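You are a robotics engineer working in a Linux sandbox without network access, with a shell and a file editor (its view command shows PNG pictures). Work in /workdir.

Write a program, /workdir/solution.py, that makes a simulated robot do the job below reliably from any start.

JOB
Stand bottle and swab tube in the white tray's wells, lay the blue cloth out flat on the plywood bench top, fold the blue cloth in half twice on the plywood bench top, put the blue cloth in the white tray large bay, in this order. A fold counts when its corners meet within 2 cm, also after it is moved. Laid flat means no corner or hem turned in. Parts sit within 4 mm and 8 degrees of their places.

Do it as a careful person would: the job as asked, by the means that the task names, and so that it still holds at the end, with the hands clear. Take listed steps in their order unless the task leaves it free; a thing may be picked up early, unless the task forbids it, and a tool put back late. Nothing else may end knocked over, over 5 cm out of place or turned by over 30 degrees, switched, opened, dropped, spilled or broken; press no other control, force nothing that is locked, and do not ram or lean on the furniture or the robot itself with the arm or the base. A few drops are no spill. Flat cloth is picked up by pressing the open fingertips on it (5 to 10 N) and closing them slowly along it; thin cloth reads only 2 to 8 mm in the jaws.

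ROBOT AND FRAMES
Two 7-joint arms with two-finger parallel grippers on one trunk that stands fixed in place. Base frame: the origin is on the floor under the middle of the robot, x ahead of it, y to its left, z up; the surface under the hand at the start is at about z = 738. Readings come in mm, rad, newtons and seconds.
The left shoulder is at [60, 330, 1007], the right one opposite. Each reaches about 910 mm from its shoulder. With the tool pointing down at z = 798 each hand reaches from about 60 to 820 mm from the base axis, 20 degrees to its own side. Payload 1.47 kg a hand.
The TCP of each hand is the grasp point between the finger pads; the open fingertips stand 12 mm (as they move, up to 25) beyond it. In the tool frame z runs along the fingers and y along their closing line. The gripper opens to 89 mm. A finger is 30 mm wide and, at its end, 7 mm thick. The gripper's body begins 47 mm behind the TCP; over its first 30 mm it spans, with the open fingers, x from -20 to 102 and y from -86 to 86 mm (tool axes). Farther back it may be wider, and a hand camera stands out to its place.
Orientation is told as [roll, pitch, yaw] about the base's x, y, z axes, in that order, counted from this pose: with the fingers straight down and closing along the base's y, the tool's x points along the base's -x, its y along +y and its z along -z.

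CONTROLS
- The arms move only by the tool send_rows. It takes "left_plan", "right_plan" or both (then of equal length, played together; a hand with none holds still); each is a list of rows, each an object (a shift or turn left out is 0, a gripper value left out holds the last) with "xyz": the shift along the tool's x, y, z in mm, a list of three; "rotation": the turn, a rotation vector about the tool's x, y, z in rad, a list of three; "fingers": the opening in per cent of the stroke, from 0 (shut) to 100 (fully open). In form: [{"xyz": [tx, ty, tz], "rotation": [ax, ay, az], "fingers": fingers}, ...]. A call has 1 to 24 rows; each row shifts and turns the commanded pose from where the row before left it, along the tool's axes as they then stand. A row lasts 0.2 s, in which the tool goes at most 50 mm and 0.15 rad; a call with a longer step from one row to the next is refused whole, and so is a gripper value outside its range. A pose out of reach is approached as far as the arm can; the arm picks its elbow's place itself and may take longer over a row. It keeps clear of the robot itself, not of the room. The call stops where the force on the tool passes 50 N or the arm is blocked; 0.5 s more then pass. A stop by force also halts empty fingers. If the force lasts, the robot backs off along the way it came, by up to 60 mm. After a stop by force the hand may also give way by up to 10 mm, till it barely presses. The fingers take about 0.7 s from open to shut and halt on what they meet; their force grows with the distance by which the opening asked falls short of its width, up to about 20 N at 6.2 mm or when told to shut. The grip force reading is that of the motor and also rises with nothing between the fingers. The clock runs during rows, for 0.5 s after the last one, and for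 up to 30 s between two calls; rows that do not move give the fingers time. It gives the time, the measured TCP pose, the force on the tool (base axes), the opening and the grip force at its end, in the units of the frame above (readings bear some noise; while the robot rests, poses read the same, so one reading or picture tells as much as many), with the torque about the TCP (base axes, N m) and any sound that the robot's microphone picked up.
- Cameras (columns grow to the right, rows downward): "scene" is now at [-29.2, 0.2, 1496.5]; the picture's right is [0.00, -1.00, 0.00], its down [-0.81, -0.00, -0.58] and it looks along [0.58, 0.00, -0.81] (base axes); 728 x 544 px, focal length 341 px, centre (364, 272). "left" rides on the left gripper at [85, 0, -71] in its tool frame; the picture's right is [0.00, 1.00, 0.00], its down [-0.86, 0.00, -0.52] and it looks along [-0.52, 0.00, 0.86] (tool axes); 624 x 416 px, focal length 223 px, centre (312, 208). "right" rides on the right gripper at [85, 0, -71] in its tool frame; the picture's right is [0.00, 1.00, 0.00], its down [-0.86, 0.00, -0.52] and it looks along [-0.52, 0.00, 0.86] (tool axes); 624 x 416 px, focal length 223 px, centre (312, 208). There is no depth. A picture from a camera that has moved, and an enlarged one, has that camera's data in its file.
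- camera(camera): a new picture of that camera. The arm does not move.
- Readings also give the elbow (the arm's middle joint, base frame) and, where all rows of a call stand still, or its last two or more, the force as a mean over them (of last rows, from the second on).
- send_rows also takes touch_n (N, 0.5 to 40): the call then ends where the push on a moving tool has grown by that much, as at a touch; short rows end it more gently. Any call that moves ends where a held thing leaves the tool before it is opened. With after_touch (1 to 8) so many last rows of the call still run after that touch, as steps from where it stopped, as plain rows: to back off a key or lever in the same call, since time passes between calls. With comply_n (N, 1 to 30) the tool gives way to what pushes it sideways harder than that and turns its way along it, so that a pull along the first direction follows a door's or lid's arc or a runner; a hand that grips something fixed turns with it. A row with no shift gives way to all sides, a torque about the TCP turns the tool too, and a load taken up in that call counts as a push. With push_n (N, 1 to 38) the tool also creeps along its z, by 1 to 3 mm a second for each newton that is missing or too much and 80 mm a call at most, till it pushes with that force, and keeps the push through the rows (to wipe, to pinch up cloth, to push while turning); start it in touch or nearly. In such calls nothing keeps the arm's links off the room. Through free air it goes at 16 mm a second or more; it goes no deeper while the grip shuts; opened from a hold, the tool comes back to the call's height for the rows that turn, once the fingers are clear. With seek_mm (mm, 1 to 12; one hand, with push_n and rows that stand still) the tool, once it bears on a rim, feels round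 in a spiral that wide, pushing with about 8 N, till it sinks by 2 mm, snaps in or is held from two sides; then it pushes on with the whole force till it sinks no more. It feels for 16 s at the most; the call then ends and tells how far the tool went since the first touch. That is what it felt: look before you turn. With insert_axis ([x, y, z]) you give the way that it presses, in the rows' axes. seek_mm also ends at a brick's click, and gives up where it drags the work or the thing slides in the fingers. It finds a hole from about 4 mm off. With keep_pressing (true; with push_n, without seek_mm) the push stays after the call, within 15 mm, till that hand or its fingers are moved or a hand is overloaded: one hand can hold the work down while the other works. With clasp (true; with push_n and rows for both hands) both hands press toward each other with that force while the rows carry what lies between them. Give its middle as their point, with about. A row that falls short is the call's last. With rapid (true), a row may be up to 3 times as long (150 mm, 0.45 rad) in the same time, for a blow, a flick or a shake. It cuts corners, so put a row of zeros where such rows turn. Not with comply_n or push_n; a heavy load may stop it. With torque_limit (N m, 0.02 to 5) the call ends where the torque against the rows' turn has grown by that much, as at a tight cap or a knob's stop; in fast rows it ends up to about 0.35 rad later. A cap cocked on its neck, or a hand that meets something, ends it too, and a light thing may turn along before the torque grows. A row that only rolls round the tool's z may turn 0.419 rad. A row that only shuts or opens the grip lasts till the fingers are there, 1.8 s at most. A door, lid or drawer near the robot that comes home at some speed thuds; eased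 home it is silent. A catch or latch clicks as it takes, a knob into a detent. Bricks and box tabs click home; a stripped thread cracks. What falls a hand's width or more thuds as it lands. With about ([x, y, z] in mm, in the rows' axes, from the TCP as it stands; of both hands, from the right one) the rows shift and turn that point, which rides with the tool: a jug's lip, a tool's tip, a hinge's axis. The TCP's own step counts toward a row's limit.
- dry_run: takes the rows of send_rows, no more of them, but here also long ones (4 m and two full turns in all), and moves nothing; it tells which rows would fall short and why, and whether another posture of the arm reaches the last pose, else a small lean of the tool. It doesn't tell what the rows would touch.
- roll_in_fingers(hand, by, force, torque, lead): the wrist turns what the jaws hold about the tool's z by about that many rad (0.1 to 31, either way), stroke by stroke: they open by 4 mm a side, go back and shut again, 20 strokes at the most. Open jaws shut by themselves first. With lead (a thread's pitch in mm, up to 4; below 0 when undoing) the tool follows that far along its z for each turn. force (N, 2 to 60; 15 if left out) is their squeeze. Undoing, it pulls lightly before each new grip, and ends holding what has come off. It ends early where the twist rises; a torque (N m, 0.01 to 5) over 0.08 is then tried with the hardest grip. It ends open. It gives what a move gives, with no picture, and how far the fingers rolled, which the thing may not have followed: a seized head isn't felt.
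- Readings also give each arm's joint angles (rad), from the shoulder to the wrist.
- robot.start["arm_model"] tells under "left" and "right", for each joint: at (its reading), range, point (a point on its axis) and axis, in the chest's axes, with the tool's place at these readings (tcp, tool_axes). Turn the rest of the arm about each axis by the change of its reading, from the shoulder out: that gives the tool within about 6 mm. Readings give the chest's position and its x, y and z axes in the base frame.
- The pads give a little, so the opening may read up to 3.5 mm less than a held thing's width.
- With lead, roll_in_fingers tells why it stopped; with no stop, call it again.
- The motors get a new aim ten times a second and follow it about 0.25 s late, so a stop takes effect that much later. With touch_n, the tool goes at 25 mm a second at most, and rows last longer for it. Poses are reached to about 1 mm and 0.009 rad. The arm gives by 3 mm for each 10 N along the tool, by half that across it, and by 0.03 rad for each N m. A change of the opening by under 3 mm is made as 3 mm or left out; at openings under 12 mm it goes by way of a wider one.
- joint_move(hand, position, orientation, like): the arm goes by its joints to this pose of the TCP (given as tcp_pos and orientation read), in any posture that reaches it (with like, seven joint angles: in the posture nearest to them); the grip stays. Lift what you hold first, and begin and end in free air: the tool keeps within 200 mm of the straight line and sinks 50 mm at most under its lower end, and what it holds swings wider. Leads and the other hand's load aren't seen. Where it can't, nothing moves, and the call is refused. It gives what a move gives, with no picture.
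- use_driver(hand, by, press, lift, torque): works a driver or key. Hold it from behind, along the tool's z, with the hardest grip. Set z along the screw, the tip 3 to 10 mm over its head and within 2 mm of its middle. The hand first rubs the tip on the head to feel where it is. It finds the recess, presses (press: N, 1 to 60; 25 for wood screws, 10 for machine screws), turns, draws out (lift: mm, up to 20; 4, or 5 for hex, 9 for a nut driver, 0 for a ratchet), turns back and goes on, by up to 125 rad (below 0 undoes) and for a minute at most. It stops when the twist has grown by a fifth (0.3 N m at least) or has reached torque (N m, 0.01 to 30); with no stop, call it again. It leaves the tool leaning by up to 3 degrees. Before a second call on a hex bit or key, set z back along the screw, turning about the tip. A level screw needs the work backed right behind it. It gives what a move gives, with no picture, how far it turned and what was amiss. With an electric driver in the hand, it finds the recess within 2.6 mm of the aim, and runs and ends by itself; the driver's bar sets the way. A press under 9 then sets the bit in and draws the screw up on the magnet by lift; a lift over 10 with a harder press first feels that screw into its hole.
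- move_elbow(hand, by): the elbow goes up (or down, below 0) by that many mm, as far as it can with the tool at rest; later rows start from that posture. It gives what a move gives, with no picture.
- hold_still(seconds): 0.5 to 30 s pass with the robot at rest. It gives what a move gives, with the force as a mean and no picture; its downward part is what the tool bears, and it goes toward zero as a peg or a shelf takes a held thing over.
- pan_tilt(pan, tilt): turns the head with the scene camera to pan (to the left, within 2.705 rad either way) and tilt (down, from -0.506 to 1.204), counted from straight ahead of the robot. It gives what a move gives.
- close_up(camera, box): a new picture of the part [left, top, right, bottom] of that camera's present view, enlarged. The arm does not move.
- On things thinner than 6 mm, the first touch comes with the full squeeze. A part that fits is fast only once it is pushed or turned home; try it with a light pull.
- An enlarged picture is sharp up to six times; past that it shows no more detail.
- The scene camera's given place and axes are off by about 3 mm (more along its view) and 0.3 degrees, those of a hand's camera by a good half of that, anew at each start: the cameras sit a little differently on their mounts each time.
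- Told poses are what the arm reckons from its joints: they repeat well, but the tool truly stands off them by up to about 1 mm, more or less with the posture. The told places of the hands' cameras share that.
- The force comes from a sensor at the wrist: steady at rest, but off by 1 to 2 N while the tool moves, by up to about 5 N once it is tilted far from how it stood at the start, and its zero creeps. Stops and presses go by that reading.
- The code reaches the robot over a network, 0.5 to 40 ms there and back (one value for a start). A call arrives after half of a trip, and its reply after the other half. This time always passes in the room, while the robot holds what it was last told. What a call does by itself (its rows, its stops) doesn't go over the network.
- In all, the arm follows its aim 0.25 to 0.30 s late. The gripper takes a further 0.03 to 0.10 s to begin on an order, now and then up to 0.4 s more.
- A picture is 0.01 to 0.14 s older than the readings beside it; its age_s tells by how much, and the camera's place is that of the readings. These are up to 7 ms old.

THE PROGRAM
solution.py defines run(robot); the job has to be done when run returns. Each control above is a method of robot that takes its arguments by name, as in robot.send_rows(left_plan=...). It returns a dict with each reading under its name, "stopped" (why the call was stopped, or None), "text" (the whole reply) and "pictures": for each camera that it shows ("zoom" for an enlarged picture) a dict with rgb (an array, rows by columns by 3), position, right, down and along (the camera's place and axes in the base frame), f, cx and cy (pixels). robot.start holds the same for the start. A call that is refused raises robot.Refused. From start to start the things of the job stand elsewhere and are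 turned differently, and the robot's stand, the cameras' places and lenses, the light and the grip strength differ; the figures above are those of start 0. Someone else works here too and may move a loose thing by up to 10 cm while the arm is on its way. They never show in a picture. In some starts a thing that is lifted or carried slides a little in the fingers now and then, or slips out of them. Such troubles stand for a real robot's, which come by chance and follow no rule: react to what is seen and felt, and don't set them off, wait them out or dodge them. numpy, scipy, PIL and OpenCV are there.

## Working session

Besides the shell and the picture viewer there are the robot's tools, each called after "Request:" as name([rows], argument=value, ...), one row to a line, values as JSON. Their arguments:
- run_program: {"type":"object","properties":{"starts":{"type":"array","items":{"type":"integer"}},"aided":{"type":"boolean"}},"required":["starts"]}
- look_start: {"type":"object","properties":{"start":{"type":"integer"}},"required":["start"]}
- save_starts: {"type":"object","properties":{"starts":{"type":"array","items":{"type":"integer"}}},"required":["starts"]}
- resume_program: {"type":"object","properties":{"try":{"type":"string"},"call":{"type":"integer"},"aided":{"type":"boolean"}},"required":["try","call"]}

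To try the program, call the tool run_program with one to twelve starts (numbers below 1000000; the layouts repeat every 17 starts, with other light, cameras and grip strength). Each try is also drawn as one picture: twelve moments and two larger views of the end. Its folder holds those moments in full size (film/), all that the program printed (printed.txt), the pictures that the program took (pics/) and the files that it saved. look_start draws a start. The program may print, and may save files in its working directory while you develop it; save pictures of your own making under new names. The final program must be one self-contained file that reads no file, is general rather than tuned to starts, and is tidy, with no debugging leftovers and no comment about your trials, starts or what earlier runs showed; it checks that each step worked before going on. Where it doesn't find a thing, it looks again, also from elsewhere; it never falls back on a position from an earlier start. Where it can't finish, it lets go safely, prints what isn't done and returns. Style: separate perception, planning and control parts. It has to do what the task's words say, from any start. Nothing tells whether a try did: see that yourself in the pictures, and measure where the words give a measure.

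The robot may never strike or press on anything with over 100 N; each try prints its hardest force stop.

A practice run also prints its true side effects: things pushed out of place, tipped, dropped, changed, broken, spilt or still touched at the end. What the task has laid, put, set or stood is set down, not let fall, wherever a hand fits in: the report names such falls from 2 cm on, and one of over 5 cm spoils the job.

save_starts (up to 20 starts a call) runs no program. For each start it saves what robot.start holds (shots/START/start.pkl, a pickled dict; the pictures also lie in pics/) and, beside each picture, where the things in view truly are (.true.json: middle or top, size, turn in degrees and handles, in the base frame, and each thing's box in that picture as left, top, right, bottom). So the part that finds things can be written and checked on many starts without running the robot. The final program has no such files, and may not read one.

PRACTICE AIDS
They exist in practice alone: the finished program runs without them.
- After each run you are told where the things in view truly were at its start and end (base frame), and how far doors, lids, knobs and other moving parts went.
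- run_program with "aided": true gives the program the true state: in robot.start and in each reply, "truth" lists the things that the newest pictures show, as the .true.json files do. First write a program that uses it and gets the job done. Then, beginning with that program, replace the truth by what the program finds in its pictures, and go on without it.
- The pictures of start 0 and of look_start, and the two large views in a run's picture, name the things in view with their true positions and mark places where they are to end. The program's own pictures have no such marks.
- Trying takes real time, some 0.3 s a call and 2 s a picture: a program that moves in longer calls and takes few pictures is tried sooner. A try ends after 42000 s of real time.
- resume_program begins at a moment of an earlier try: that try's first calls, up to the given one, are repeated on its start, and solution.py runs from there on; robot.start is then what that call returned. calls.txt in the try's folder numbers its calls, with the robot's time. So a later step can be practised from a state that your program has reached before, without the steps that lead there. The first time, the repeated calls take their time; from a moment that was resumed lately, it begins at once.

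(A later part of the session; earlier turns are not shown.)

Request:
run_program(starts=[204,217,203,224,225,226,227,228,229,230,231,232], aided=true)

```text
start 204: the program ran to its end; ended at 1886 s after 1011 calls; force stops 0; side effects: none; picture: runs/078_start204/film.png
truly, at the start (base frame, mm): orange cleaner bottle middle [381.0, -198.0, 757.0], turned -98.0 degrees; green swab tube middle [392.0, -288.0, 751.0], turned -100.0 degrees; blue cloth middle [565.0, -233.0, 760.0], its own corners [[686.0, -295.0, 739.0], [641.0, -213.0, 739.0], [492.0, -171.0, 742.0], [517.0, -290.0, 759.0]], 27% lying open; plywood bench top top [669.0, 214.0, 738.0], turned -89.0 degrees; white tray large bay top [434.0, 308.0, 742.0], turned -89.0 degrees; white cleaning tray middle [471.0, 309.0, 753.0], turned -89.0 degrees
truly, at the end (base frame, mm): orange cleaner bottle middle [584.0, 365.0, 803.0], turned -77.0 degrees; green swab tube middle [586.0, 258.0, 783.0], turned -19.0 degrees; blue cloth middle [520.0, 28.0, 741.0], its own corners [[422.0, -25.0, 743.0], [423.0, -19.0, 739.0], [427.0, -34.0, 739.0], [427.0, -32.0, 745.0]], 26% lying open; plywood bench top top [669.0, 214.0, 738.0], turned -89.0 degrees; white tray large bay top [435.0, 308.0, 742.0], turned -89.0 degrees; white cleaning tray middle [472.0, 309.0, 753.0], turned -89.0 degrees
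27 s 28 s 36 p 61 p 94 D 98 98 98 98 98 p 96 D 99 99 100 z3 diag 474 470 fold1 o 2.1 2.3 49 G1 (1 2) (1 4) fold2 o 3.9 26 G2=9 |T 24 0 7 trial j1 o 3.2 26 d1 |T 24 0.26 7 trial j0 o 3.9 26 d1 
s 26 s 21 s 35 p 37 p 52 p 58 p 64 p 64 p 93 D 98 98 b18 100 b15 100 100 p 98 D 97 97 96 96 99 z6 diag 470 465 fold1 o 2.1 2.1 50 G1 (1 -5) (0 -6) fold2 o 3.2 27 G2=20 |T 24 0 7 trial j3 un(l2.3) 27 d1 |T 24 0.26 7 trial j4 o 3.2 27 d2 |T 24 0 7 trial j1 o 3.2 26 d2 |T 24 0 12 trial j2 o 3.9 26 d2 |T 24 0.26 10 trial j4 o 3.9 26 d2 |T 20 0.4 7 trial j1 o 3.2 26 d3 |T 28 0.26 10 trial j6 o 3.9 26 d2 |T 24 0 7 trial j3 o 3.2 26 d1

start 217: the program ran to its end; ended at 1323 s after 682 calls; force stops 0; side effects: none; picture: runs/078_start217/film.png
truly, at the start (base frame, mm): orange cleaner bottle middle [476.0, -141.0, 756.0], turned -92.0 degrees; green swab tube middle [454.0, -210.0, 750.0], turned -75.0 degrees; blue cloth middle [639.0, -135.0, 757.0], its own corners [[770.0, -172.0, 738.0], [710.0, -98.0, 738.0], [558.0, -88.0, 738.0], [600.0, -204.0, 744.0]], 28% lying open; plywood bench top top [658.0, 326.0, 737.0], turned -78.0 degrees; white tray large bay top [410.0, 375.0, 741.0], turned -78.0 degrees; white cleaning tray middle [447.0, 383.0, 752.0], turned -78.0 degrees
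truly, at the end (base frame, mm): orange cleaner bottle middle [547.0, 460.0, 803.0], turned -60.0 degrees; green swab tube middle [570.0, 353.0, 783.0], turned -72.0 degrees; blue cloth middle [467.0, 82.0, 740.0], its own corners [[395.0, -3.0, 741.0], [392.0, 1.0, 738.0], [399.0, -6.0, 739.0], [400.0, -9.0, 739.0]], 26% lying open; plywood bench top top [658.0, 326.0, 737.0], turned -78.0 degrees; white tray large bay top [410.0, 375.0, 741.0], turned -78.0 degrees; white cleaning tray middle [447.0, 383.0, 752.0], turned -78.0 degrees
28 s 25 p 45 p 78 p 81 D 83 p 81 D 82 p 92 D 98 98 99 z3 diag 469 467 fold1 o 2.0 2.5 49 G1 (-1 -1) (2 -8) fold2 o 3.5 27 G2=12 |T 24 0 7 trial j1 o 3.2 26 d1 |T 24 0.26 7 trial j0 o 4.0 26 d1 
s 36 p 48 p 42 p 39 s 32 s 25 p 53 p 89 D 89 p 93 D 100 100 100 z10 diag 474 470 fold1 o 2.0 2.5 51 G1 (0 -2) (4 -5) fold2 o 4.0 27 G2=12 |T 24 0 7 trial j1 o 4.0 27 d1 |T 24 0.26 7 trial j1 o 3.2 26 d1

start 203: the program ran to its end; ended at 1130 s after 619 calls; force stops 0; side effects: none; picture: runs/078_start203/film.png
truly, at the start (base frame, mm): orange cleaner bottle middle [400.0, -189.0, 758.0], turned -94.0 degrees; green swab tube middle [409.0, -248.0, 753.0], turned -84.0 degrees; blue cloth middle [558.0, -215.0, 761.0], its own corners [[684.0, -268.0, 741.0], [632.0, -189.0, 741.0], [481.0, -158.0, 743.0], [515.0, -276.0, 759.0]], 27% lying open; plywood bench top top [631.0, 238.0, 740.0], turned -85.0 degrees; white tray large bay top [391.0, 316.0, 744.0], turned -85.0 degrees; white cleaning tray middle [427.0, 320.0, 754.0], turned -85.0 degrees
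truly, at the end (base frame, mm): orange cleaner bottle middle [534.0, 382.0, 803.0], turned -15.0 degrees; green swab tube middle [542.0, 276.0, 784.0], turned -30.0 degrees; blue cloth middle [418.0, 22.0, 743.0], its own corners [[346.0, -60.0, 742.0], [345.0, -61.0, 741.0], [339.0, -59.0, 742.0], [343.0, -63.0, 742.0]], 27% lying open; plywood bench top top [631.0, 238.0, 740.0], turned -85.0 degrees; white tray large bay top [392.0, 316.0, 744.0], turned -85.0 degrees; white cleaning tray middle [428.0, 319.0, 754.0], turned -85.0 degrees
28 s 36 p 38 p 90 D 90 p 98 D 98 98 98 z4 diag 475 471 fold1 o 2.0 2.3 52 G1 (-0 4) (1 5) fold2 o 3.5 26 G2=8 |T 24 0 7 trial j1 o 3.1 26 d1 |T 24 0.26 7 trial j0 o 3.9 26 d1 
s 25 s 22 s 50 p 97 D 96 b12 96 b18 b? 91 p 93 D 97 98 99 z2 diag 467 472 fold1 o 2.3 2.3 50 G1 (1 1) (-2 3) fold2 o 3.5 27 G2=8 |T 24 0 7 trial j6 o 3.1 27 d1 |T 24 0.26 7 trial j0 o 3.1 27 d1

start 224: the program ran to its end; ended at 1545 s after 761 calls; force stops 0; side effects: none; picture: runs/078_start224/film.png
truly, at the start (base frame, mm): orange cleaner bottle middle [358.0, -181.0, 756.0], turned -83.0 degrees; green swab tube middle [299.0, -245.0, 751.0], turned -83.0 degrees; blue cloth middle [484.0, -222.0, 760.0], its own corners [[600.0, -291.0, 738.0], [561.0, -205.0, 738.0], [417.0, -152.0, 738.0], [430.0, -278.0, 743.0]], 26% lying open; plywood bench top top [625.0, 218.0, 738.0], turned -93.0 degrees; white tray large bay top [399.0, 332.0, 742.0], turned -93.0 degrees; white cleaning tray middle [436.0, 329.0, 752.0], turned -93.0 degrees; test monitor middle [596.0, -682.0, 834.0], turned -93.0 degrees
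truly, at the end (base frame, mm): orange cleaner bottle middle [550.0, 373.0, 802.0], turned -37.0 degrees; green swab tube middle [545.0, 267.0, 782.0], turned -79.0 degrees; blue cloth middle [379.0, 29.0, 741.0], its own corners [[288.0, -34.0, 739.0], [292.0, -38.0, 742.0], [289.0, -39.0, 744.0], [290.0, -36.0, 744.0]], 26% lying open; plywood bench top top [625.0, 218.0, 738.0], turned -93.0 degrees; white tray large bay top [399.0, 330.0, 742.0], turned -94.0 degrees; white cleaning tray middle [436.0, 328.0, 752.0], turned -94.0 degrees; test monitor middle [596.0, -682.0, 834.0], turned -93.0 degrees
unc 27 s 33 p 45 p 44 p 44 p 44 s 40 s 39 p 51 p 79 D 80 p 97 D 98 98 99 z12 diag 473 462 fold1 o 2.4 2.4 52 G1 (-2 -3) (-3 -10) fold2 o 3.6 27 G2=10 |T 24 0 7 trial j0 o 3.3 26 d1 |T 24 0.26 7 trial j1 o 3.9 26 d1 
s 47 p 57 p 47 p 45 s 43 s 33 p 45 s 33 p 68 p 93 D 99 99 98 z11 diag 471 461 fold1 o 2.4 2.4 50 G1 (-3 0) (3 3) fold2 o 3.6 27 G2=7 |T 24 0 7 trial j1 o 3.3 26 d1 |T 24 0.26 7 trial j1 o 3.3 26 d1

start 225: the program ran to its end; ended at 1054 s after 541 calls; force stops 0; side effects: none; picture: runs/078_start225/film.png
truly, at the start (base frame, mm): orange cleaner bottle middle [358.0, -93.0, 751.0], turned -111.0 degrees; green swab tube middle [397.0, -184.0, 745.0], turned -67.0 degrees; blue cloth middle [552.0, -158.0, 754.0], its own corners [[660.0, -241.0, 733.0], [630.0, -152.0, 733.0], [492.0, -84.0, 736.0], [496.0, -205.0, 754.0]], 27% lying open; plywood bench top top [735.0, 262.0, 733.0], turned -99.0 degrees; white tray large bay top [522.0, 398.0, 736.0], turned -99.0 degrees; white cleaning tray middle [558.0, 392.0, 747.0], turned -99.0 degrees
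truly, at the end (base frame, mm): orange cleaner bottle middle [675.0, 425.0, 796.0], turned -74.0 degrees; green swab tube middle [658.0, 321.0, 777.0], turned -85.0 degrees; blue cloth middle [462.0, 107.0, 735.0], its own corners [[381.0, 41.0, 733.0], [379.0, 33.0, 734.0], [377.0, 29.0, 735.0], [379.0, 34.0, 736.0]], 26% lying open; plywood bench top top [735.0, 262.0, 733.0], turned -99.0 degrees; white tray large bay top [522.0, 398.0, 736.0], turned -99.0 degrees; white cleaning tray middle [558.0, 392.0, 747.0], turned -99.0 degrees; test monitor middle [617.0, -630.0, 829.0], turned -99.0 degrees
27 s 43 s 53 p 66 p 95 D 98 98 98 z1 diag 471 471 fold1 o 2.5 2.5 52 G1 (-0 -1) (-2 2) fold2 un(r1.1) o 3.6 27 G2=16 |T 24 0 7 trial j1 o 3.1 27 d1 |T 24 0.26 7 trial j0 o 3.9 27 d1 
s 45 p 49 p 50 p 56 p 99 D 97 98 99 z17 diag 469 465 fold1 o 2.5 2.5 e12 52 G1 (-2 -3) (-1 4) fold2 o 3.6 26 G2=12 |T 24 0 7 trial j1 o 3.9 27 d1 |T 24 0.26 7 trial j0 o 3.1 26 d1

start 226: the program ran to its end; ended at 644 s after 348 calls; force stops 0; side effects: none; picture: runs/078_start226/film.png
truly, at the start (base frame, mm): orange cleaner bottle middle [419.0, -183.0, 762.0], turned -96.0 degrees; green swab tube middle [418.0, -252.0, 756.0], turned -100.0 degrees; blue cloth middle [567.0, -228.0, 765.0], its own corners [[683.0, -296.0, 745.0], [643.0, -211.0, 745.0], [497.0, -161.0, 748.0], [517.0, -281.0, 765.0]], 26% lying open; plywood bench top top [694.0, 213.0, 744.0], turned -92.0 degrees; white tray large bay top [467.0, 321.0, 748.0], turned -92.0 degrees; white cleaning tray middle [503.0, 319.0, 758.0], turned -92.0 degrees
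truly, at the end (base frame, mm): orange cleaner bottle middle [612.0, 365.0, 806.0], turned -79.0 degrees; green swab tube middle [608.0, 263.0, 787.0], turned -8.0 degrees; blue cloth middle [603.0, -15.0, 747.0], its own corners [[475.0, 168.0, 745.0], [759.0, 135.0, 745.0], [754.0, -191.0, 752.0], [431.0, -161.0, 745.0]], 91% lying open; plywood bench top top [694.0, 213.0, 744.0], turned -92.0 degrees; white tray large bay top [467.0, 320.0, 748.0], turned -92.0 degrees; white cleaning tray middle [503.0, 319.0, 758.0], turned -92.0 degrees
27 s 35 p 50 p 94 D 94 p 96 D 99 98 100 z10 diag 473 470 fold1 o 2.0 2.4 e14 un(l2.0 r2.4) 84 R [292 320 271 330] [20.  5.] p 98 D 100 100 100 z9 diag 476 471 fold1 o 2.0 2.4 e14 un(l2.0 r2.4) 91 R [326 324 285 334] [8. 7.]

start 227: the program ran to its end; ended at 1228 s after 577 calls; force stops 0; side effects: none; picture: runs/078_start227/film.png
truly, at the start (base frame, mm): orange cleaner bottle middle [508.0, -157.0, 752.0], turned -86.0 degrees; green swab tube middle [486.0, -221.0, 746.0], turned -71.0 degrees; blue cloth middle [656.0, -151.0, 754.0], its own corners [[784.0, -202.0, 734.0], [731.0, -123.0, 734.0], [580.0, -96.0, 734.0], [609.0, -219.0, 737.0]], 28% lying open; plywood bench top top [723.0, 304.0, 734.0], turned -84.0 degrees; white tray large bay top [482.0, 379.0, 737.0], turned -84.0 degrees; white cleaning tray middle [519.0, 383.0, 748.0], turned -84.0 degrees
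truly, at the end (base frame, mm): orange cleaner bottle middle [626.0, 450.0, 798.0], turned -61.0 degrees; green swab tube middle [632.0, 343.0, 778.0], turned -86.0 degrees; blue cloth middle [647.0, -31.0, 736.0], its own corners [[779.0, -39.0, 738.0], [766.0, 138.0, 750.0], [452.0, 74.0, 734.0], [522.0, -115.0, 735.0]], 74% lying open; plywood bench top top [723.0, 304.0, 734.0], turned -84.0 degrees; white tray large bay top [480.0, 384.0, 737.0], turned -85.0 degrees; white cleaning tray middle [517.0, 387.0, 748.0], turned -85.0 degrees
unc 26 s 52 p 72 p 96 D 97 98 99 z3 diag 472 470 fold1 o 2.5 2.5 51 G1 (1 0) (-0 3) fold2 un(r2.5) o 3.2 27 G2=8 |T 24 0 7 trial j1 o 4.0 27 d1 |T 24 0.26 7 trial j0 o 4.0 26 d1 
s 27 s 21 s 20 s 24 s 25 s 25 s 25 s 37 p 64 p 56 p 69 p un(l3.2 r0.0) 66 p un(l11.5 r0.0) 66 p un(l3.2 r0.0) 65 p 63 p 74 37, in run
    task.spread(task.spines() if attempt else None); task.fold_across(); task.locate()
    ~~~~~~~~~~~^^^^^^^^^^^^^^^^^^^^^^^^^^^^^^^^^^^^
  File "solution.py", line 2130, in spread
    raise Failure('the cloth could not be laid flat')
<run_path>.Failure: the cloth could not be laid flat

start 228: the program ran to its end; ended at 989 s after 537 calls; force stops 0; side effects: none; picture: runs/078_start228/film.png
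truly, at the start (base frame, mm): orange cleaner bottle middle [447.0, -130.0, 765.0], turned -78.0 degrees; green swab tube middle [469.0, -234.0, 759.0], turned -100.0 degrees; blue cloth middle [622.0, -159.0, 768.0], its own corners [[745.0, -218.0, 747.0], [698.0, -137.0, 747.0], [548.0, -99.0, 749.0], [576.0, -217.0, 767.0]], 27% lying open; plywood bench top top [716.0, 290.0, 746.0], turned -87.0 degrees; white tray large bay top [479.0, 379.0, 750.0], turned -87.0 degrees; white cleaning tray middle [517.0, 381.0, 761.0], turned -87.0 degrees
truly, at the end (base frame, mm): orange cleaner bottle middle [630.0, 442.0, 812.0], turned -75.0 degrees; green swab tube middle [633.0, 331.0, 792.0], turned -75.0 degrees; blue cloth middle [548.0, -1.0, 750.0], its own corners [[476.0, -148.0, 747.0], [470.0, 139.0, 747.0], [463.0, 121.0, 748.0], [468.0, -135.0, 747.0]], 44% lying open; plywood bench top top [716.0, 290.0, 746.0], turned -87.0 degrees; white tray large bay top [479.0, 379.0, 750.0], turned -87.0 degrees; white cleaning tray middle [517.0, 381.0, 761.0], turned -87.0 degrees
27 s 36 p 44 p 75 p 97 D 99 98 b? b? 95 95 100 z11 diag 473 470 fold1L o 2.0 2.3 52 G1 (0 -4) (5 3) fold2 o 3.1 27 G2=9 |T 24 0 7 trial j1 o 3.5 26 d1 |T 24 0.26 7 trial j0 o 4.3 26 d0 
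s 26 p 56 p 92 D 100 100 100 z10 diag 460 467 fold1L o 2.3 2.3 50 G1 (-0 2) (7 5) fold2 un(r2.0) un(r11.3) o 4.3 44 R [286 152 288 161] [33.  5.] R [286 152 288 161] [33.  5.]

start 229: the program ran to its end; ended at 1550 s after 821 calls; force stops 0; side effects: none; picture: runs/078_start229/film.png
truly, at the start (base frame, mm): orange cleaner bottle middle [425.0, -215.0, 756.0], turned -84.0 degrees; green swab tube middle [396.0, -309.0, 751.0], turned -80.0 degrees; blue cloth middle [583.0, -224.0, 759.0], its own corners [[711.0, -269.0, 738.0], [655.0, -192.0, 738.0], [505.0, -176.0, 738.0], [541.0, -291.0, 747.0]], 27% lying open; plywood bench top top [624.0, 234.0, 738.0], turned -81.0 degrees; white tray large bay top [379.0, 295.0, 742.0], turned -81.0 degrees; white cleaning tray middle [415.0, 301.0, 752.0], turned -81.0 degrees
truly, at the end (base frame, mm): orange cleaner bottle middle [517.0, 370.0, 802.0], turned -34.0 degrees; green swab tube middle [535.0, 264.0, 783.0], turned -17.0 degrees; blue cloth middle [412.0, 15.0, 741.0], its own corners [[343.0, -67.0, 739.0], [353.0, -84.0, 741.0], [352.0, -83.0, 739.0], [340.0, -65.0, 738.0]], 27% lying open; plywood bench top top [624.0, 234.0, 738.0], turned -81.0 degrees; white tray large bay top [378.0, 294.0, 742.0], turned -81.0 degrees; white cleaning tray middle [415.0, 300.0, 752.0], turned -81.0 degrees
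27 s 37 p 49 p 82 D 86 p 83 D 86 p 98 D 98 99 99 z14 diag 472 457 fold1 o 2.4 2.0 52 G1 (3 -4) (-1 -9) fold2 o 2.8 28 G2=25 |T 24 0 7 trial j3 o 3.2 28 d2 |T 24 0.26 7 trial j1 o 4.1 27 d1 
s 40 p 41 p 40 s 31 s 19 s 33 p 54 p 77 p 91 D 98 98 98 98 98 p 95 D 99 99 99 z5 diag 472 474 fold1 o 2.4 2.0 50 G1 (5 -12) (-17 -9) fold2 un(r2.4) o 3.2 26 G2=25 |T 24 0 7 trial j2 o 2.8 27 d2 |T 24 0.26 7 trial j2 o 4.3 27 d1

start 230: the program ran to its end; ended at 1596 s after 826 calls; force stops 0; side effects: none; picture: runs/078_start230/film.png
truly, at the start (base frame, mm): orange cleaner bottle middle [377.0, -159.0, 764.0], turned -95.0 degrees; green swab tube middle [368.0, -230.0, 758.0], turned -112.0 degrees; blue cloth middle [539.0, -197.0, 766.0], its own corners [[655.0, -269.0, 746.0], [617.0, -182.0, 746.0], [471.0, -121.0, 750.0], [481.0, -253.0, 752.0]], 28% lying open; plywood bench top top [683.0, 240.0, 745.0], turned -94.0 degrees; white tray large bay top [458.0, 355.0, 749.0], turned -94.0 degrees; white cleaning tray middle [495.0, 353.0, 760.0], turned -94.0 degrees
truly, at the end (base frame, mm): orange cleaner bottle middle [608.0, 398.0, 809.0], turned -78.0 degrees; green swab tube middle [601.0, 293.0, 790.0], turned -74.0 degrees; blue cloth middle [450.0, 15.0, 750.0], its own corners [[363.0, -58.0, 746.0], [361.0, -59.0, 747.0], [401.0, -86.0, 750.0], [386.0, -44.0, 755.0]], 27% lying open; plywood bench top top [683.0, 240.0, 745.0], turned -94.0 degrees; white tray large bay top [458.0, 355.0, 749.0], turned -94.0 degrees; white cleaning tray middle [495.0, 353.0, 760.0], turned -94.0 degrees; test monitor middle [649.0, -659.0, 842.0], turned -94.0 degrees
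28 s 36 p 43 p 39 p 43 s 47 s 40 p 46 p 67 p 94 D 97 b18 92 97 b12 91 97 p 99 D 99 b19 99 99 b18 99 99 FLIP p 87 D 88 p 83 D 86 p 99 D 100 100 100 z9 diag 465 469 fold1L o 2.3 2.3 50 G1 (0 1) (-4 4) fold2 un(r2.0) o 3.1 27 G2=41 |T 24 0 7 trial j2 un(l2.3) 27 d8 |T 24 0.26 7 trial j1 un(l2.3) 27 d5 |T 24 0 7 trial j2 un(l2.3) 27 d4 |T 24 0 12 trial j4 un(l2.3) 27 d1 |T 24 0.26 10 trial j1 un(l2.0) 27 d1 |T 20 0.4 7 trial j0 un(l2.0) 27 d5 |T 28 0.26 10 trial j2 un(l2.3) 27 d1 |T 24 0 7 trial j1 un(l2.3) 27 d8

start 231: the program ran to its end; ended at 1088 s after 571 calls; force stops 0; side effects: none; picture: runs/078_start231/film.png
truly, at the start (base frame, mm): orange cleaner bottle middle [450.0, -218.0, 759.0], turned -93.0 degrees; green swab tube middle [457.0, -297.0, 753.0], turned -68.0 degrees; blue cloth middle [591.0, -226.0, 763.0], its own corners [[718.0, -275.0, 742.0], [664.0, -198.0, 742.0], [514.0, -174.0, 742.0], [546.0, -292.0, 750.0]], 27% lying open; plywood bench top top [648.0, 229.0, 741.0], turned -83.0 degrees; white tray large bay top [406.0, 299.0, 745.0], turned -83.0 degrees; white cleaning tray middle [442.0, 304.0, 755.0], turned -83.0 degrees
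truly, at the end (base frame, mm): orange cleaner bottle middle [543.0, 369.0, 804.0], turned -147.0 degrees; green swab tube middle [556.0, 264.0, 785.0], turned -86.0 degrees; blue cloth middle [442.0, 15.0, 744.0], its own corners [[372.0, -72.0, 743.0], [366.0, -65.0, 742.0], [371.0, -66.0, 742.0], [378.0, -73.0, 742.0]], 27% lying open; plywood bench top top [648.0, 229.0, 741.0], turned -83.0 degrees; white tray large bay top [406.0, 299.0, 745.0], turned -83.0 degrees; white cleaning tray middle [442.0, 303.0, 755.0], turned -83.0 degrees
unc 28 s 32 p 69 p 93 D 99 99 99 z4 diag 472 470 fold1 o 2.4 2.4 50 G1 (0 0) (2 4) fold2 o 3.6 26 G2=6 |T 24 0 7 trial j1 o 3.9 27 d1 |T 24 0.26 7 trial j2 o 3.3 26 d1 
s 28 s 23 s 35 p 41 p 43 p 83 D 89 p 93 D 99 99 99 z11 diag 470 465 fold1 o 2.1 2.4 53 G1 (-1 8) (6 8) fold2 o 3.6 27 G2=14 |T 24 0 7 trial j2 o 3.9 26 d1 |T 24 0.26 7 trial j2 o 3.9 27 d0

start 232: the program ran to its end; ended at 1195 s after 631 calls; force stops 0; side effects: none; picture: runs/078_start232/film.png
truly, at the start (base frame, mm): orange cleaner bottle middle [392.0, -150.0, 760.0], turned -71.0 degrees; green swab tube middle [392.0, -240.0, 755.0], turned -106.0 degrees; blue cloth middle [588.0, -188.0, 763.0], its own corners [[706.0, -255.0, 743.0], [664.0, -170.0, 743.0], [518.0, -122.0, 745.0], [538.0, -242.0, 763.0]], 27% lying open; plywood bench top top [711.0, 254.0, 742.0], turned -91.0 degrees; white tray large bay top [482.0, 359.0, 746.0], turned -91.0 degrees; white cleaning tray middle [519.0, 359.0, 756.0], turned -91.0 degrees
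truly, at the end (base frame, mm): orange cleaner bottle middle [630.0, 407.0, 805.0], turned -77.0 degrees; green swab tube middle [627.0, 302.0, 786.0], turned -74.0 degrees; blue cloth middle [469.0, 63.0, 745.0], its own corners [[387.0, -19.0, 743.0], [397.0, -18.0, 743.0], [393.0, -13.0, 743.0], [387.0, -15.0, 744.0]], 27% lying open; plywood bench top top [711.0, 254.0, 742.0], turned -91.0 degrees; white tray large bay top [482.0, 359.0, 746.0], turned -91.0 degrees; white cleaning tray middle [519.0, 358.0, 756.0], turned -91.0 degrees
27 s 38 p 83 D 97 b9 98 98 98 99 z2 diag 466 467 fold1 o 2.4 2.4 52 G1 (-0 -1) (-1 1) fold2 un(r2.4) o 2.9 26 G2=11 |T 24 0 7 trial j1 o 3.1 26 d1 |T 24 0.26 7 trial j1 o 3.1 27 d1 
s 38 p 49 p 50 p 42 s 52 s 47 p 53 p 52 p 97 D 98 98 99 z21 diag 469 466 fold1 o 2.4 1.9 51 G1 (1 -0) (0 3) fold2 o 2.9 27 G2=10 |T 24 0 7 trial j1 o 3.1 27 d0 |T 24 0.26 7 trial j1 o 4.3 27 d1
```

```bash
cd /workdir && cp tmp/sol_u1.py solution.py
```

```text
(no output)
```

```bash
cd /workdir && wc -l src/*.py && ls dev tmp | head -100
```

```text
   113 src/a_geometry.py
   433 src/b_perception.py
   229 src/c_see_cloth.py
   101 src/d_arm.py
    81 src/e_plan_items.py
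   329 src/f_plan_cloth.py
   179 src/g_control.py
   284 src/h_job_items.py
   474 src/i_job_cloth.py
    30 src/j_run.py
   141 src/z_dev.py
  2394 total
dev:
acts.py
base.py
base2.py
blunt.py
cc.py
crop.py
ctx.py
curl.py
data.py
e1.py
e10.py
e11.py
e2.py
e3.py
e4.py
e5.py
e6.py
e7.py
e8.py
e9.py
ed.py
f1.py
f2.py
f3.py
fin.py
folds.py
gap.py
gap2.py
gath.py
hist.py
kin.py
lib.py
mk.sh
mkset.py
model0.py
mont.py
opts.py
opts2.py
opts3.py
outl.py
p2.py
p3.py
p4.py
par.py
pk.py
rg.py
ridge.py
ridge2.py
seq.py
tr.py
traymove.py
unused.py
view.py
x1.py
x10.py
x11.py
x12.py
x13.py
x14.py
x15.py
x16.py
x17.py
x18.py
x19.py
x2.py
x20.py
x21.py
x22.py
x23.py
x24.py
x25.py
x26.py
x27.py
x28.py
x29.py
x3.py
x30.py
x31.py
x32.py
x4.py
x5.py
x6.py
x7.py
x8.py
x9.py
zs.py

tmp:
a.png
b.png
col.py
e.py
feat.pkl
hist.pkl
k1.py
m0.png
m1.png
o1
o2
```

```bash
cd /workdir && cat src/i_job_cloth.py src/j_run.py
```

```text
LIGHT_PRESS, PLAIN_PRESS = 4.0, 7.0
RIDGE_DRAW, RIDGE_LIFT, RIDGE_OPENING = 48.0, 8.0, 54.0
SLOW_PINCH = 4.0
HALF_OPEN = 0.6
# What the jaws read at least on a pinch of one layer of cloth, of a spine, of two layers, and on a wad.
ONE_LAYER, SPINE, TWO_LAYERS, WAD = 1.3, 1.8, 2.65, 6.5
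MOST_LOPSIDED, MOST_CORNER_SPREAD = 12.0, 19.0
# The ways to take the folded cloth, in turn: how deep inside its spine, with how much tilt, and how hard.
SCOOPS = (24, 0.26, 7), (24, 0, 7), (24, 0.26, 10), (28, 0.26, 10), (32, 0.26, 10)
SPREADING_MOVES, FOLDING_ATTEMPTS = 40, 8


class ClothHands:
    """Pinches the cloth off the bench, lets it hang and lays it down again, with one hand or both."""

    def __init__(self, place, carry):
        self.body, self.eyes = place.body, place.eyes
        self.shares, self.lay = carry
        self.opening = max(share.pinch.opening for share in self.shares.values())
        self.start, self.lead, self.span = held_edge(list(self.shares.values()))

    def only(self, hands):
        """The same work, done by these hands alone."""
        part = copy.copy(self)
        part.shares = {hand: self.shares[hand] for hand in hands}
        return part

    def paths(self, course):
        return {hand: [holding_pose(self.body.arms[hand], share, self.span, *step) for step in course]
                for hand, share in self.shares.items()}

    def holds(self):
        return all(self.body.opening(hand) > ONE_LAYER for hand in self.shares)

    def approach(self):
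        body = self.body
        onward = self.paths(course_of(self.start, self.lead, self.lay))
        paths = {hand: approach_poses(body.arms[hand], share, self.span) for hand, share in self.shares.items()}
        for hand, share in self.shares.items():
            body.prepare(hand, paths[hand] + [pinch_pose(body.arms[hand], share, self.span)] + onward[hand])
        return body.follow(paths, opening=self.opening, settle=1) is None

    def shift(self, shifts):
        """Moves the pinches of these hands."""
        self.shares = {hand: share._replace(pinch=share.pinch._replace(point=share.pinch.point + shifts.get(hand, 0)))
                       for hand, share in self.shares.items()}
        self.start, self.lead, self.span = held_edge(list(self.shares.values()))

    def aim_at_cloth(self, cloth):
        """Corrects the pinches by the hand cameras; tells whether the cloth still lies there."""
        shifts = {hand: cloth_shift(self.eyes.look(hand, share.pinch.point + CIRCLE * 90), cloth, share.pinch.point)
                  for hand, share in self.shares.items()}
        if any(shift is None for shift in shifts.values()) and has_moved(self.eyes.look('scene'), cloth):
            note('The cloth has moved.')
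            return False
        self.shift({hand: shift for hand, shift in shifts.items() if shift is not None})
        return True

    def aim_at_sheet(self, sheet):
        """Corrects the pinches by the sheet's sides as the hand cameras see them; tells whether they do."""
        shifts = {}
        for hand, share in self.shares.items():
            point, front = share.pinch.point, sheet.side_toward(share.pinch.lead)
            seen = refine_sheet(self.eyes.look(hand), sheet, (front, (front + 2) % 4))
            if seen is None:
                note('The cloth has moved.')
                return False
            depths = np.sum((sheet.middles - point) * sheet.outward, axis=1)
            weights = np.roll(depths, 2) / (depths + np.roll(depths, 2))
            shifts[hand] = weights * np.sum((seen.middles - sheet.middles) * sheet.outward, axis=1) @ sheet.outward
        self.shift(shifts)
        return True

    def bear_down(self, force):
        self.body.send({hand: [{}, {}] for hand in self.shares}, push_n=force)

    def press(self, force):
        body = self.body
        poses = {hand: pinch_pose(body.arms[hand], share, self.span) for hand, share in self.shares.items()}
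        body.follow({hand: [shifted(pose, UP * 30)] for hand, pose in poses.items()}, step=30, opening=self.opening)
        body.follow({hand: [pose] for hand, pose in poses.items()}, step=5, touch_n=force)
        self.bear_down(force)

    def slide_fingers(self, start, end, pace, force, pinned=False):
        """Changes the opening with the fingertips pressed on the cloth; if `pinned`, the trailing one stays put."""
        count, plans = max(1, int(abs(end - start) / pace)), {}
        for hand, share in self.shares.items():
            shift = self.body.pose(hand).R.T @ share.pinch.lead * pinned * (end - start) / count / 2
            plans[hand] = [{}, {}] + [{'xyz': shift.tolist(), 'fingers': 100 * opening / STROKE}
                                      for opening in np.linspace(start, end, count + 1)[1:]]
        self.body.send(plans, push_n=force)

    def shut(self, force):
        """Takes this load off the fingertips and shuts them."""
        rows = [{'xyz': [0, 0, -0.25 * force]}, {'xyz': [0, 0, -0.01]}, {'fingers': 0}]
        self.body.send(dict.fromkeys(self.shares, rows))

    def pinch(self, pace=SLOW_PINCH, force=PLAIN_PRESS):
        """Presses the open fingertips on the cloth and closes them along it."""
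        self.press(force)
        self.slide_fingers(self.opening, 12, pace, force)
        self.shut(force)

    def scoop(self, tilt, force):
        """Pinches a spine: one finger holds the cloth down while the other pushes from outside and, rising, turns it up."""
        (hand,), touching = self.shares, self.opening - SPINE_CLEARANCE - 4
        self.press(force)
        self.slide_fingers(self.opening, touching, SLOW_PINCH, force, True)
        pose, rotation = self.body.pose(hand), turn(-left_of(self.lead) * tilt)
        pivot = pose.p + pose.R[:, 2] * fingertip(touching) - self.lead * (touching / 2 + 2)
        self.body.move(hand, Pose(pivot + rotation @ (pose.p - pivot), rotation @ pose.R), push_n=force)
        self.slide_fingers(touching, 12, SLOW_PINCH, force, True)
        self.shut(force)

    def grasp_ridge(self, hand):
        """Shuts a hand on a standing ridge, as high up as it gets both layers; lower down it would drag the top one."""
        body = self.body
        pose = pinch_pose(body.arms[hand], self.shares[hand], self.span)
        body.move(hand, shifted(pose, UP * 42), opening=RIDGE_OPENING)
        for height in (17, 13, 9, 5):
            body.grip([hand], RIDGE_OPENING)
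            body.move(hand, shifted(pose, UP * height), step=15, settle=1)
            body.grip([hand], 0)
            if TWO_LAYERS < body.opening(hand) < WAD:
                return True
        return False

    def unpinch(self):
        """Undoes a pinch: the opening fingertips smooth the gathered cloth out again."""
        self.slide_fingers(4, self.opening + 4, 6, PLAIN_PRESS)
        self.body.lift_off(self.shares, 40)

    def take_hold(self, thinnest, tries, height, take=pinch):
        """Pinches the flat cloth and lifts it a little; a hand that then holds too little or a wad pinches again."""
        def amiss():
            return [hand for hand in self.shares if not thinnest < self.body.opening(hand) < WAD]

        hands = self
        for tries_left in reversed(range(tries)):
            take(hands)
            if not amiss():
                self.rise(height)
                if not amiss():
                    return True
                self.lower(height)
            hands = self.only(amiss())
            (hands if tries_left else self).unpinch()
        return False

    def take_both_layers(self):
        """Takes hold of a doubled cloth.

        At the open edge a pinch gets the top layer alone. So the other hand first draws the spine
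        away, which makes both layers buckle up there in a ridge.
        """
        at_spine, at_edge = sorted(self.shares, key=lambda hand: self.shares[hand].side)
        spine, shift = self.only([at_spine]), -left_of(self.lead) * RIDGE_DRAW
        self.rise(-40)
        if not (spine.take_hold(TWO_LAYERS, 3, RIDGE_LIFT) or spine.take_hold(SPINE, 2, RIDGE_LIFT)):
            return False
        self.body.follow({hand: [shifted(self.body.pose(hand), shift)] for hand in self.shares}, step=10, settle=1)
        self.shift(dict.fromkeys(self.shares, shift))
        self.shift({at_edge: self.lead * np.clip(self.lopsidedness(at_edge) / 2, -15, 15)})
        if self.grasp_ridge(at_edge):
            return True
        self.body.grip(self.shares, 30)
        self.rise(60)
        return False

    def lopsidedness(self, hand):
        pinch = self.shares[hand].pinch
        return lopsidedness(self.eyes.look(hand), pinch.point, pinch.lead, self.start)

    def holds_evenly(self):
        """Whether as much cloth lies before the lifted line as behind it."""
        self.rise(25)
        return all(abs(self.lopsidedness(hand)) < MOST_LOPSIDED for hand in self.shares)

    def rise(self, height):
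        self.body.follow({hand: [shifted(self.body.pose(hand), UP * height)] for hand in self.shares}, step=20, settle=1)

    def lower(self, depth):
        """Sets the hands back on the bench."""
        self.body.follow({hand: [shifted(self.body.pose(hand), -UP * (depth - 4))] for hand in self.shares}, step=5, touch_n=4)

    def carry(self, course, step):
        """Goes through a course to its end, also if the cloth slips or an arm falls short on the way."""
        paths = self.paths(course)
        for _ in range(6):
            self.body.follow(paths, step=step)
            points = np.mean([[pose.p for pose in poses] for poses in paths.values()], axis=0)
            gaps = np.linalg.norm(points - np.mean([self.body.pose(hand).p for hand in paths], axis=0), axis=1)
            if gaps[-1] < 8:
                return
            paths = {hand: poses[min(int(np.argmin(gaps)) + 1, len(poses) - 1):] for hand, poses in paths.items()}

    def lift(self):
        self.carry(lifting_course(self.start, self.lead, self.lay), 35)

    def lift_straight(self):
        course = lifting_course(self.start, self.lead, self.lay)
        self.span *= 1.012
        self.carry([(at_height(self.start, course[-1][0][2]), self.lead)], 20)
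        self.carry(course[2:], 20)

    def stretch(self):
        """Draws the hands apart until the held edge is taut."""
        if len(self.shares) == 2 and self.holds():
            self.span = 1.12 * CLOTH_SIDE
            self.body.follow(self.paths(lifting_course(self.start, self.lead, self.lay)[-1:]), step=4, touch_n=2.2)
            tips = [pose.p + pose.R[:, 2] * fingertip(0) for pose in map(self.body.pose, self.shares)]
            self.span = apart(*tips) - 5

    def lay_down(self):
        course = laying_course(self.lay)
        if self.holds():
            self.carry(course[:1], 30)
        self.carry(course[1:] if self.holds() else course[2:], 25)
        self.let_go(60)

    def let_go(self, opening):
        """Opens the fingers while they move on, so that the pinched fold falls forward."""
        end, ahead, *slant = laying_course(self.lay)[-1]
        steps = (0.17, 0), (0.33, 0), (0.47, 0), (0.5, 42), (0.5, 90)
        paths = self.paths([(end + ahead * opening * along + UP * up, ahead, *slant) for along, up in steps])
        clear = {hand: [shifted(pose, UP * abs(pose.R[2, 1]) * opening * along) for pose, (along, _) in zip(poses, steps)]
                 for hand, poses in paths.items()}
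        self.body.follow(clear if slant else paths, opening=[opening * share for share in (0.45, 0.85, 1, 1, 1)], step=26)

    def draw(self):
        """Presses the shut fingertips on the cloth and draws it along the bench."""
        body, shift = self.body, at_height(self.lay.end - self.start, 0)
        self.press(LIGHT_PRESS)
        body.follow({hand: [shifted(body.pose(hand), shift)] for hand in self.shares}, step=10, push_n=LIGHT_PRESS)
        body.lift_off(self.shares, 60)

    def stroke(self, height):
        """Skims outward just over the cloth, which pushes a curled corner open, and presses that down."""
        body, way = self.body, self.lead * (STROKE_FROM - STROKE_TO)
        body.lift_off(self.shares, height)
        body.follow({hand: [shifted(body.pose(hand), way), shifted(body.pose(hand), way + UP * (1 - height))]
                     for hand in self.shares}, step=8)
        self.bear_down(LIGHT_PRESS)

    def lead_in(self):
        """Draws the folded cloth by its raised spine over the tray's rim and lets go of it inside."""
        start, lay, high = at_height(self.body.pose(*self.shares).p, self.body.table), self.lay, UP * (TRAY_HEIGHT + 26)
        self.carry([(start + self.lead * 10 + UP * 25, self.lead), (start + self.lead * 50 + high, self.lead)]
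                   + [(lay.end - lay.direction * before + high, lay.direction) for before in (90, 25)] + laying_course(lay)[-1:], 15)
        self.let_go(28)


class ClothTask:
    """Lays the cloth out flat, folds it twice and puts it into the tray's large bay."""

    def __init__(self, place):
        self.place, self.body, self.eyes = place, place.body, place.eyes
        self.chance = np.random.default_rng(0)
        self.cloth = self.room = None
        self.checked_corners = []

    def locate(self):
        """Brings the knowledge of the cloth and of the room round it up to date."""
        place, height = self.place, self.body.table + 2
        for _ in range(3):
            cloth = find_cloth(place.overview(), height, place.on_bench) or find_cloth(self.eyes.look('scene'), height, place.on_bench)
            if cloth is not None:
                self.cloth = find_cloth(self.eyes.look('scene', cloth.middle + CIRCLE * 300), height, place.on_bench) or cloth
                self.room = Room(self.body.arms, place.bench, place.tray)
                return
        raise Failure('the cloth is not in sight')

    def hands_for(self, pinches, lays):
        carry = plan_carry(self.body.arms, pinches, lays) if all(map(self.room.is_clear, pinches)) else None
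        return carry and ClothHands(self.place, carry)

    def hands_to_spread(self, pinches, turn_over):
        """Hands for a hold. Turning the cloth over leaves the held hem turned in, which matters once it is half open."""
        lays = self.room.spreading_lays(pinches)
        ways = [(pinches, [(cost, lay) for cost, lay in lays if not cost or self.cloth.share > HALF_OPEN]),
                (turned_over(pinches), lays)]
        return next(filter(None, (self.hands_for(*way) for way in ways[::-1 if turn_over else 1])), None)

    def shake_out(self, laid, blunt, vain, turn_over):
        """Hangs the cloth from the best hold within reach and lays it down drawn out; the lay's direction, or None.

        `vain` lists with how many hands the moves since the last gain were made; this one is added.
        """
        def promise(option):
            stale = vain.count(len(option[1])) * (self.cloth.share < HALF_OPEN)
            return option[0] * 0.35 ** stale * self.chance.lognormal(0, 0.15 * min(len(vain), 5))

        options = spreading_options(self.cloth, laid, blunt, 44 + 8 * (len(vain) % 2))
        for _, pinches in sorted(options, key=promise, reverse=True):
            hands = self.hands_to_spread(pinches, turn_over)
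            if hands:
                break
        else:
            raise Failure('the cloth lies out of reach')
        vain.append(len(pinches))
        if not (hands.approach() and hands.aim_at_cloth(self.cloth)):
            return None
        hands.pinch(STROKE, PLAIN_PRESS if len(vain) % 2 else LIGHT_PRESS)
        if not hands.holds():
            hands.unpinch()
            return None
        hands.lift()
        hands.stretch()
        hands.lay_down()
        return hands.lay.direction

    def draw(self, shift):
        """Draws the cloth along the bench by the side that faces this way."""
        pinches = drawing_pinches(self.cloth, self.cloth.sheet.side_toward(shift))
        end = (pinches[0].point + pinches[1].point) / 2 + shift
        hands = self.hands_for(pinches, [(0, Lay(end, pinches[0].lead, 0))])
        if hands and hands.approach() and hands.aim_at_cloth(self.cloth):
            hands.draw()
        self.locate()

    def smooth_corners(self, first, pull, height):
        """Strokes two opposite corners open, each while the other hand holds the cloth, and draws them `pull` apart.

        Returns each corner with how blunt it then is, or nothing if the strokes did not come about.
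        """
        sheet = self.cloth.sheet
        pair = {index: ClothHands(self.place, carry) for index, carry in plan_strokes(self.body.arms, sheet, first).items()}
        seen = []
        if pair and all(hands.approach() and hands.aim_at_cloth(self.cloth) for hands in pair.values()):
            for hands in pair.values():
                hands.press(LIGHT_PRESS)
            for hands in pair.values():
                hands.stroke(height)
            if pull > 3:
                self.body.follow({hand: [shifted(self.body.pose(hand), hands.lead * pull / 2)]
                                  for hands in pair.values() for hand in hands.shares}, step=3, push_n=LIGHT_PRESS)
            self.body.lift_off(SIDE, 100)
            seen = [(sheet.corners[index], bluntness(self.eyes.look(*hands.shares), sheet, index)) for index, hands in pair.items()]
        self.locate()
        return [(corner, value) for corner, value in seen if value is not None]

    def smooth(self, height):
        """Opens all four corners and pulls the cloth square; returns the corners that were checked, as above."""
        sheet = self.cloth.sheet
        longer = int(np.argmax(sheet.diagonals))
        along = sheet.corners[longer] - sheet.middle
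        seen = self.smooth_corners(longer, 0, height)
        sheet = self.cloth.sheet
        other = int(np.argmin(np.abs((sheet.corners[:2] - sheet.middle) @ along)))
        pull = min(1.3 * (sheet.diagonals.mean() - sheet.diagonals[other]), 30)
        return seen + self.smooth_corners(other, pull, height) if self.lies_open() else seen

    def lies_open(self):
        return is_open(self.cloth) and self.room.holds(self.cloth.sheet.corners)

    def spread(self, laid):
        """Lays the cloth out flat on the free plywood; `laid` is the way that it was last drawn, if that is known.

        Strokes open only corners that curl upward, so a cloth whose corners stay blunt is turned over.
        """
        best, vain, smoothings, blunt_lays = 0.0, [], 0, 0
        for _ in range(SPREADING_MOVES):
            sheet, blunt = self.cloth.sheet, []
            if self.cloth.share > 0.8 and (laid is not None or not self.room.holds(sheet.corners)):
                back = np.zeros(3) if laid is None else sheet.outward[sheet.side_toward(-laid)] * DRAW_LENGTH
                self.draw(back + self.room.way_in(sheet.corners + back, EDGE_MARGIN + 8))
            for _ in range(2):
                if self.lies_open():
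                    seen = self.checked_corners = self.smooth(5.5 if blunt else 7)
                    blunt = [corner for corner, value in seen if value > min(8.5 + smoothings ** 2 / 2, 14)]
                    if len(seen) == 4 and not blunt and self.lies_open() and is_flat(self.cloth, smoothings):
                        return
                    smoothings += 1
            if blunt or not -0.25 < self.cloth.share - best < 0.04:
                best, vain = self.cloth.share, []
            blunt_lays += bool(blunt)
            laid = self.shake_out(laid, blunt, vain, bool(blunt) and blunt_lays % 2 == 0)
            self.locate()
        raise Failure('the cloth could not be laid flat')

    def hands_over(self, pinches, lay):
        """Hands that stand ready over these pinches on the flat cloth, or None."""
        hands = self.hands_for(pinches, [(0, lay)])
        return hands if hands and hands.approach() and hands.aim_at_sheet(self.cloth.sheet) else None

    def fold_across(self):
        """Lifts the flat cloth by a middle line and lays it down doubled, with the spine away from the robot."""
        lay = self.room.lay_over_edge(CLOTH_SIDE / 2 - 22, CLOTH_SIDE, 80)
        options = [midline_pinches(self.cloth.sheet, lead, 44, (22, 22))
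                   for lead in folding_leads(self.place.bench.ahead, self.checked_corners)]
        hands = self.hands_over(next((pinches for pinches in options if self.hands_for(pinches, [(0, lay)])), options[0]), lay)
        if not (hands and hands.take_hold(ONE_LAYER, 3, 20)):
            return
        if hands.holds_evenly():
            hands.lift_straight()
            hands.lay_down()
        else:
            hands.lower(43)
            hands.unpinch()

    def fold_again(self):
        """Does the same with the doubled cloth; the new spine comes to face the tray."""
        left = left_of(self.place.bench.ahead)
        hands = self.hands_over(midline_pinches(self.cloth.sheet, left, 48, (22, 18)), self.room.lay_toward_tray(CLOTH_SIDE / 2 - 26))
        if hands and hands.take_both_layers():
            hands.lift_straight()
            hands.lay_down()

    def stow(self, depth, tilt, force):
        """Takes the folded cloth by the spine that faces the tray and leads it into the large bay."""
        carry = plan_stowing(self.cloth.sheet, self.place.tray, depth)
        hands = ClothHands(self.place, carry)
        if (self.room.is_clear(carry.shares['left'].pinch) and hands.approach() and hands.aim_at_sheet(self.cloth.sheet)
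                and hands.take_hold(TWO_LAYERS, 1, 20, lambda hands: hands.scoop(tilt, force))):
            hands.lead_in()

    def has_shape(self, length, width, slack):
        fits = is_rectangle(self.cloth, length, width, slack)
        if not fits:
            note('The fold is uneven; its sides measure', *(f'{side:.0f}' for side in self.cloth.sheet.lengths), 'mm.')
        return fits

    def corners_meet(self, limit):
        """Looks from nearby at where the four corners of the folded cloth should lie on one another."""
        body, sheet, ahead = self.body, self.cloth.sheet, self.place.bench.ahead
        index = int(np.argmin(sheet.corners @ (ahead + left_of(ahead))))
        corner = sheet.corners[index]
        pose = Pose(corner + ahead * 70 + UP * 110, tool_axes(-UP, -ahead))
        body.prepare('left', [pose])
        body.move('left', shifted(pose, UP * 100), pose, opening=80, settle=1)
        view = self.eyes.look('left', corner + level(sheet.middle - corner) * 25 + CIRCLE * 60)
        spread = corner_spread(view, sheet, index)
        note(f'The corners lie {spread:.0f} mm apart.')
        return spread < min(limit, MOST_CORNER_SPREAD)

    def fold_and_stow(self, slack):
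        """Takes the flat cloth on, step by step, for as long as it keeps its shape; tells whether it ends in the bay."""
        side = self.cloth.sheet.lengths.mean()
        flat, strip = (side, side, 7), (side, side / 2, slack + 4)
        packet, stowed = (side / 2, side / 2, slack), (side / 2 + 4, side / 2 + 4, slack + 2)
        for step, before, after in ((self.fold_across, flat, strip), (self.fold_again, strip, packet)):
            for _ in range(3):
                step()
                self.locate()
                if not is_rectangle(self.cloth, *before):
                    break
            if not self.has_shape(*after):
                return False
        if not self.corners_meet(slack + 4):
            return False
        for scoop in SCOOPS:
            self.stow(*scoop)
            self.locate()
            if not self.has_shape(*stowed):
                return False
            if lies_in_bay(self.cloth, self.place.tray):
                return self.corners_meet(slack + 6)
        return False

    def spines(self):
        """The way that the spines of a cloth face that has been folded once or twice; its own corners lie opposite."""
        ahead, share = self.place.bench.ahead, self.cloth.share
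        return None if share > 0.7 else ahead if share > 0.36 else level(ahead + left_of(ahead))

    def run(self):
        self.locate()
        for attempt in range(FOLDING_ATTEMPTS):
            self.spread(self.spines() if attempt else None)
            note('The cloth lies flat.')
            if self.fold_and_stow(10 + attempt):
                return True
        return False


def let_go_safely(body):
    """Sets down whatever a hand still holds and takes both hands out of the way."""
    for hand in SIDE:
        if body.grasp_force(hand) > 5 and body.opening(hand) > ONE_LAYER:
            body.touch_down(hand, body.pose(hand).p[2] - body.table - fingertip(0))
            body.grip([hand], min(body.opening(hand) + 25, STROKE))
    body.park(*SIDE)


def run(robot):
    place = Workplace(robot)
    items = [ItemTask(place, kind) for kind in (BOTTLE, TUBE)]
    steps = [(f'stand the {item.kind.name} in its well', item) for item in items]
    steps.append(('lay the cloth out flat, fold it twice and put it in the large bay', ClothTask(place)))
    undone = list(steps)
    try:
        place.survey()
        while undone and undone[0][1].run():
            undone.pop(0)
        if not undone:
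            undone = [(words, item) for words, item in steps[:2] if not item.is_seated(item.locate()[1])]
    except Exception as reason:
        note(f'Stopped: {reason!r}.')
    try:
        let_go_safely(place.body)
    except robot.Refused as reason:
        note(f'The hands could not be cleared: {reason}.')
    note('Not done: ' + '; '.join(words for words, _ in undone) + '.' if undone else 'Done.')
```

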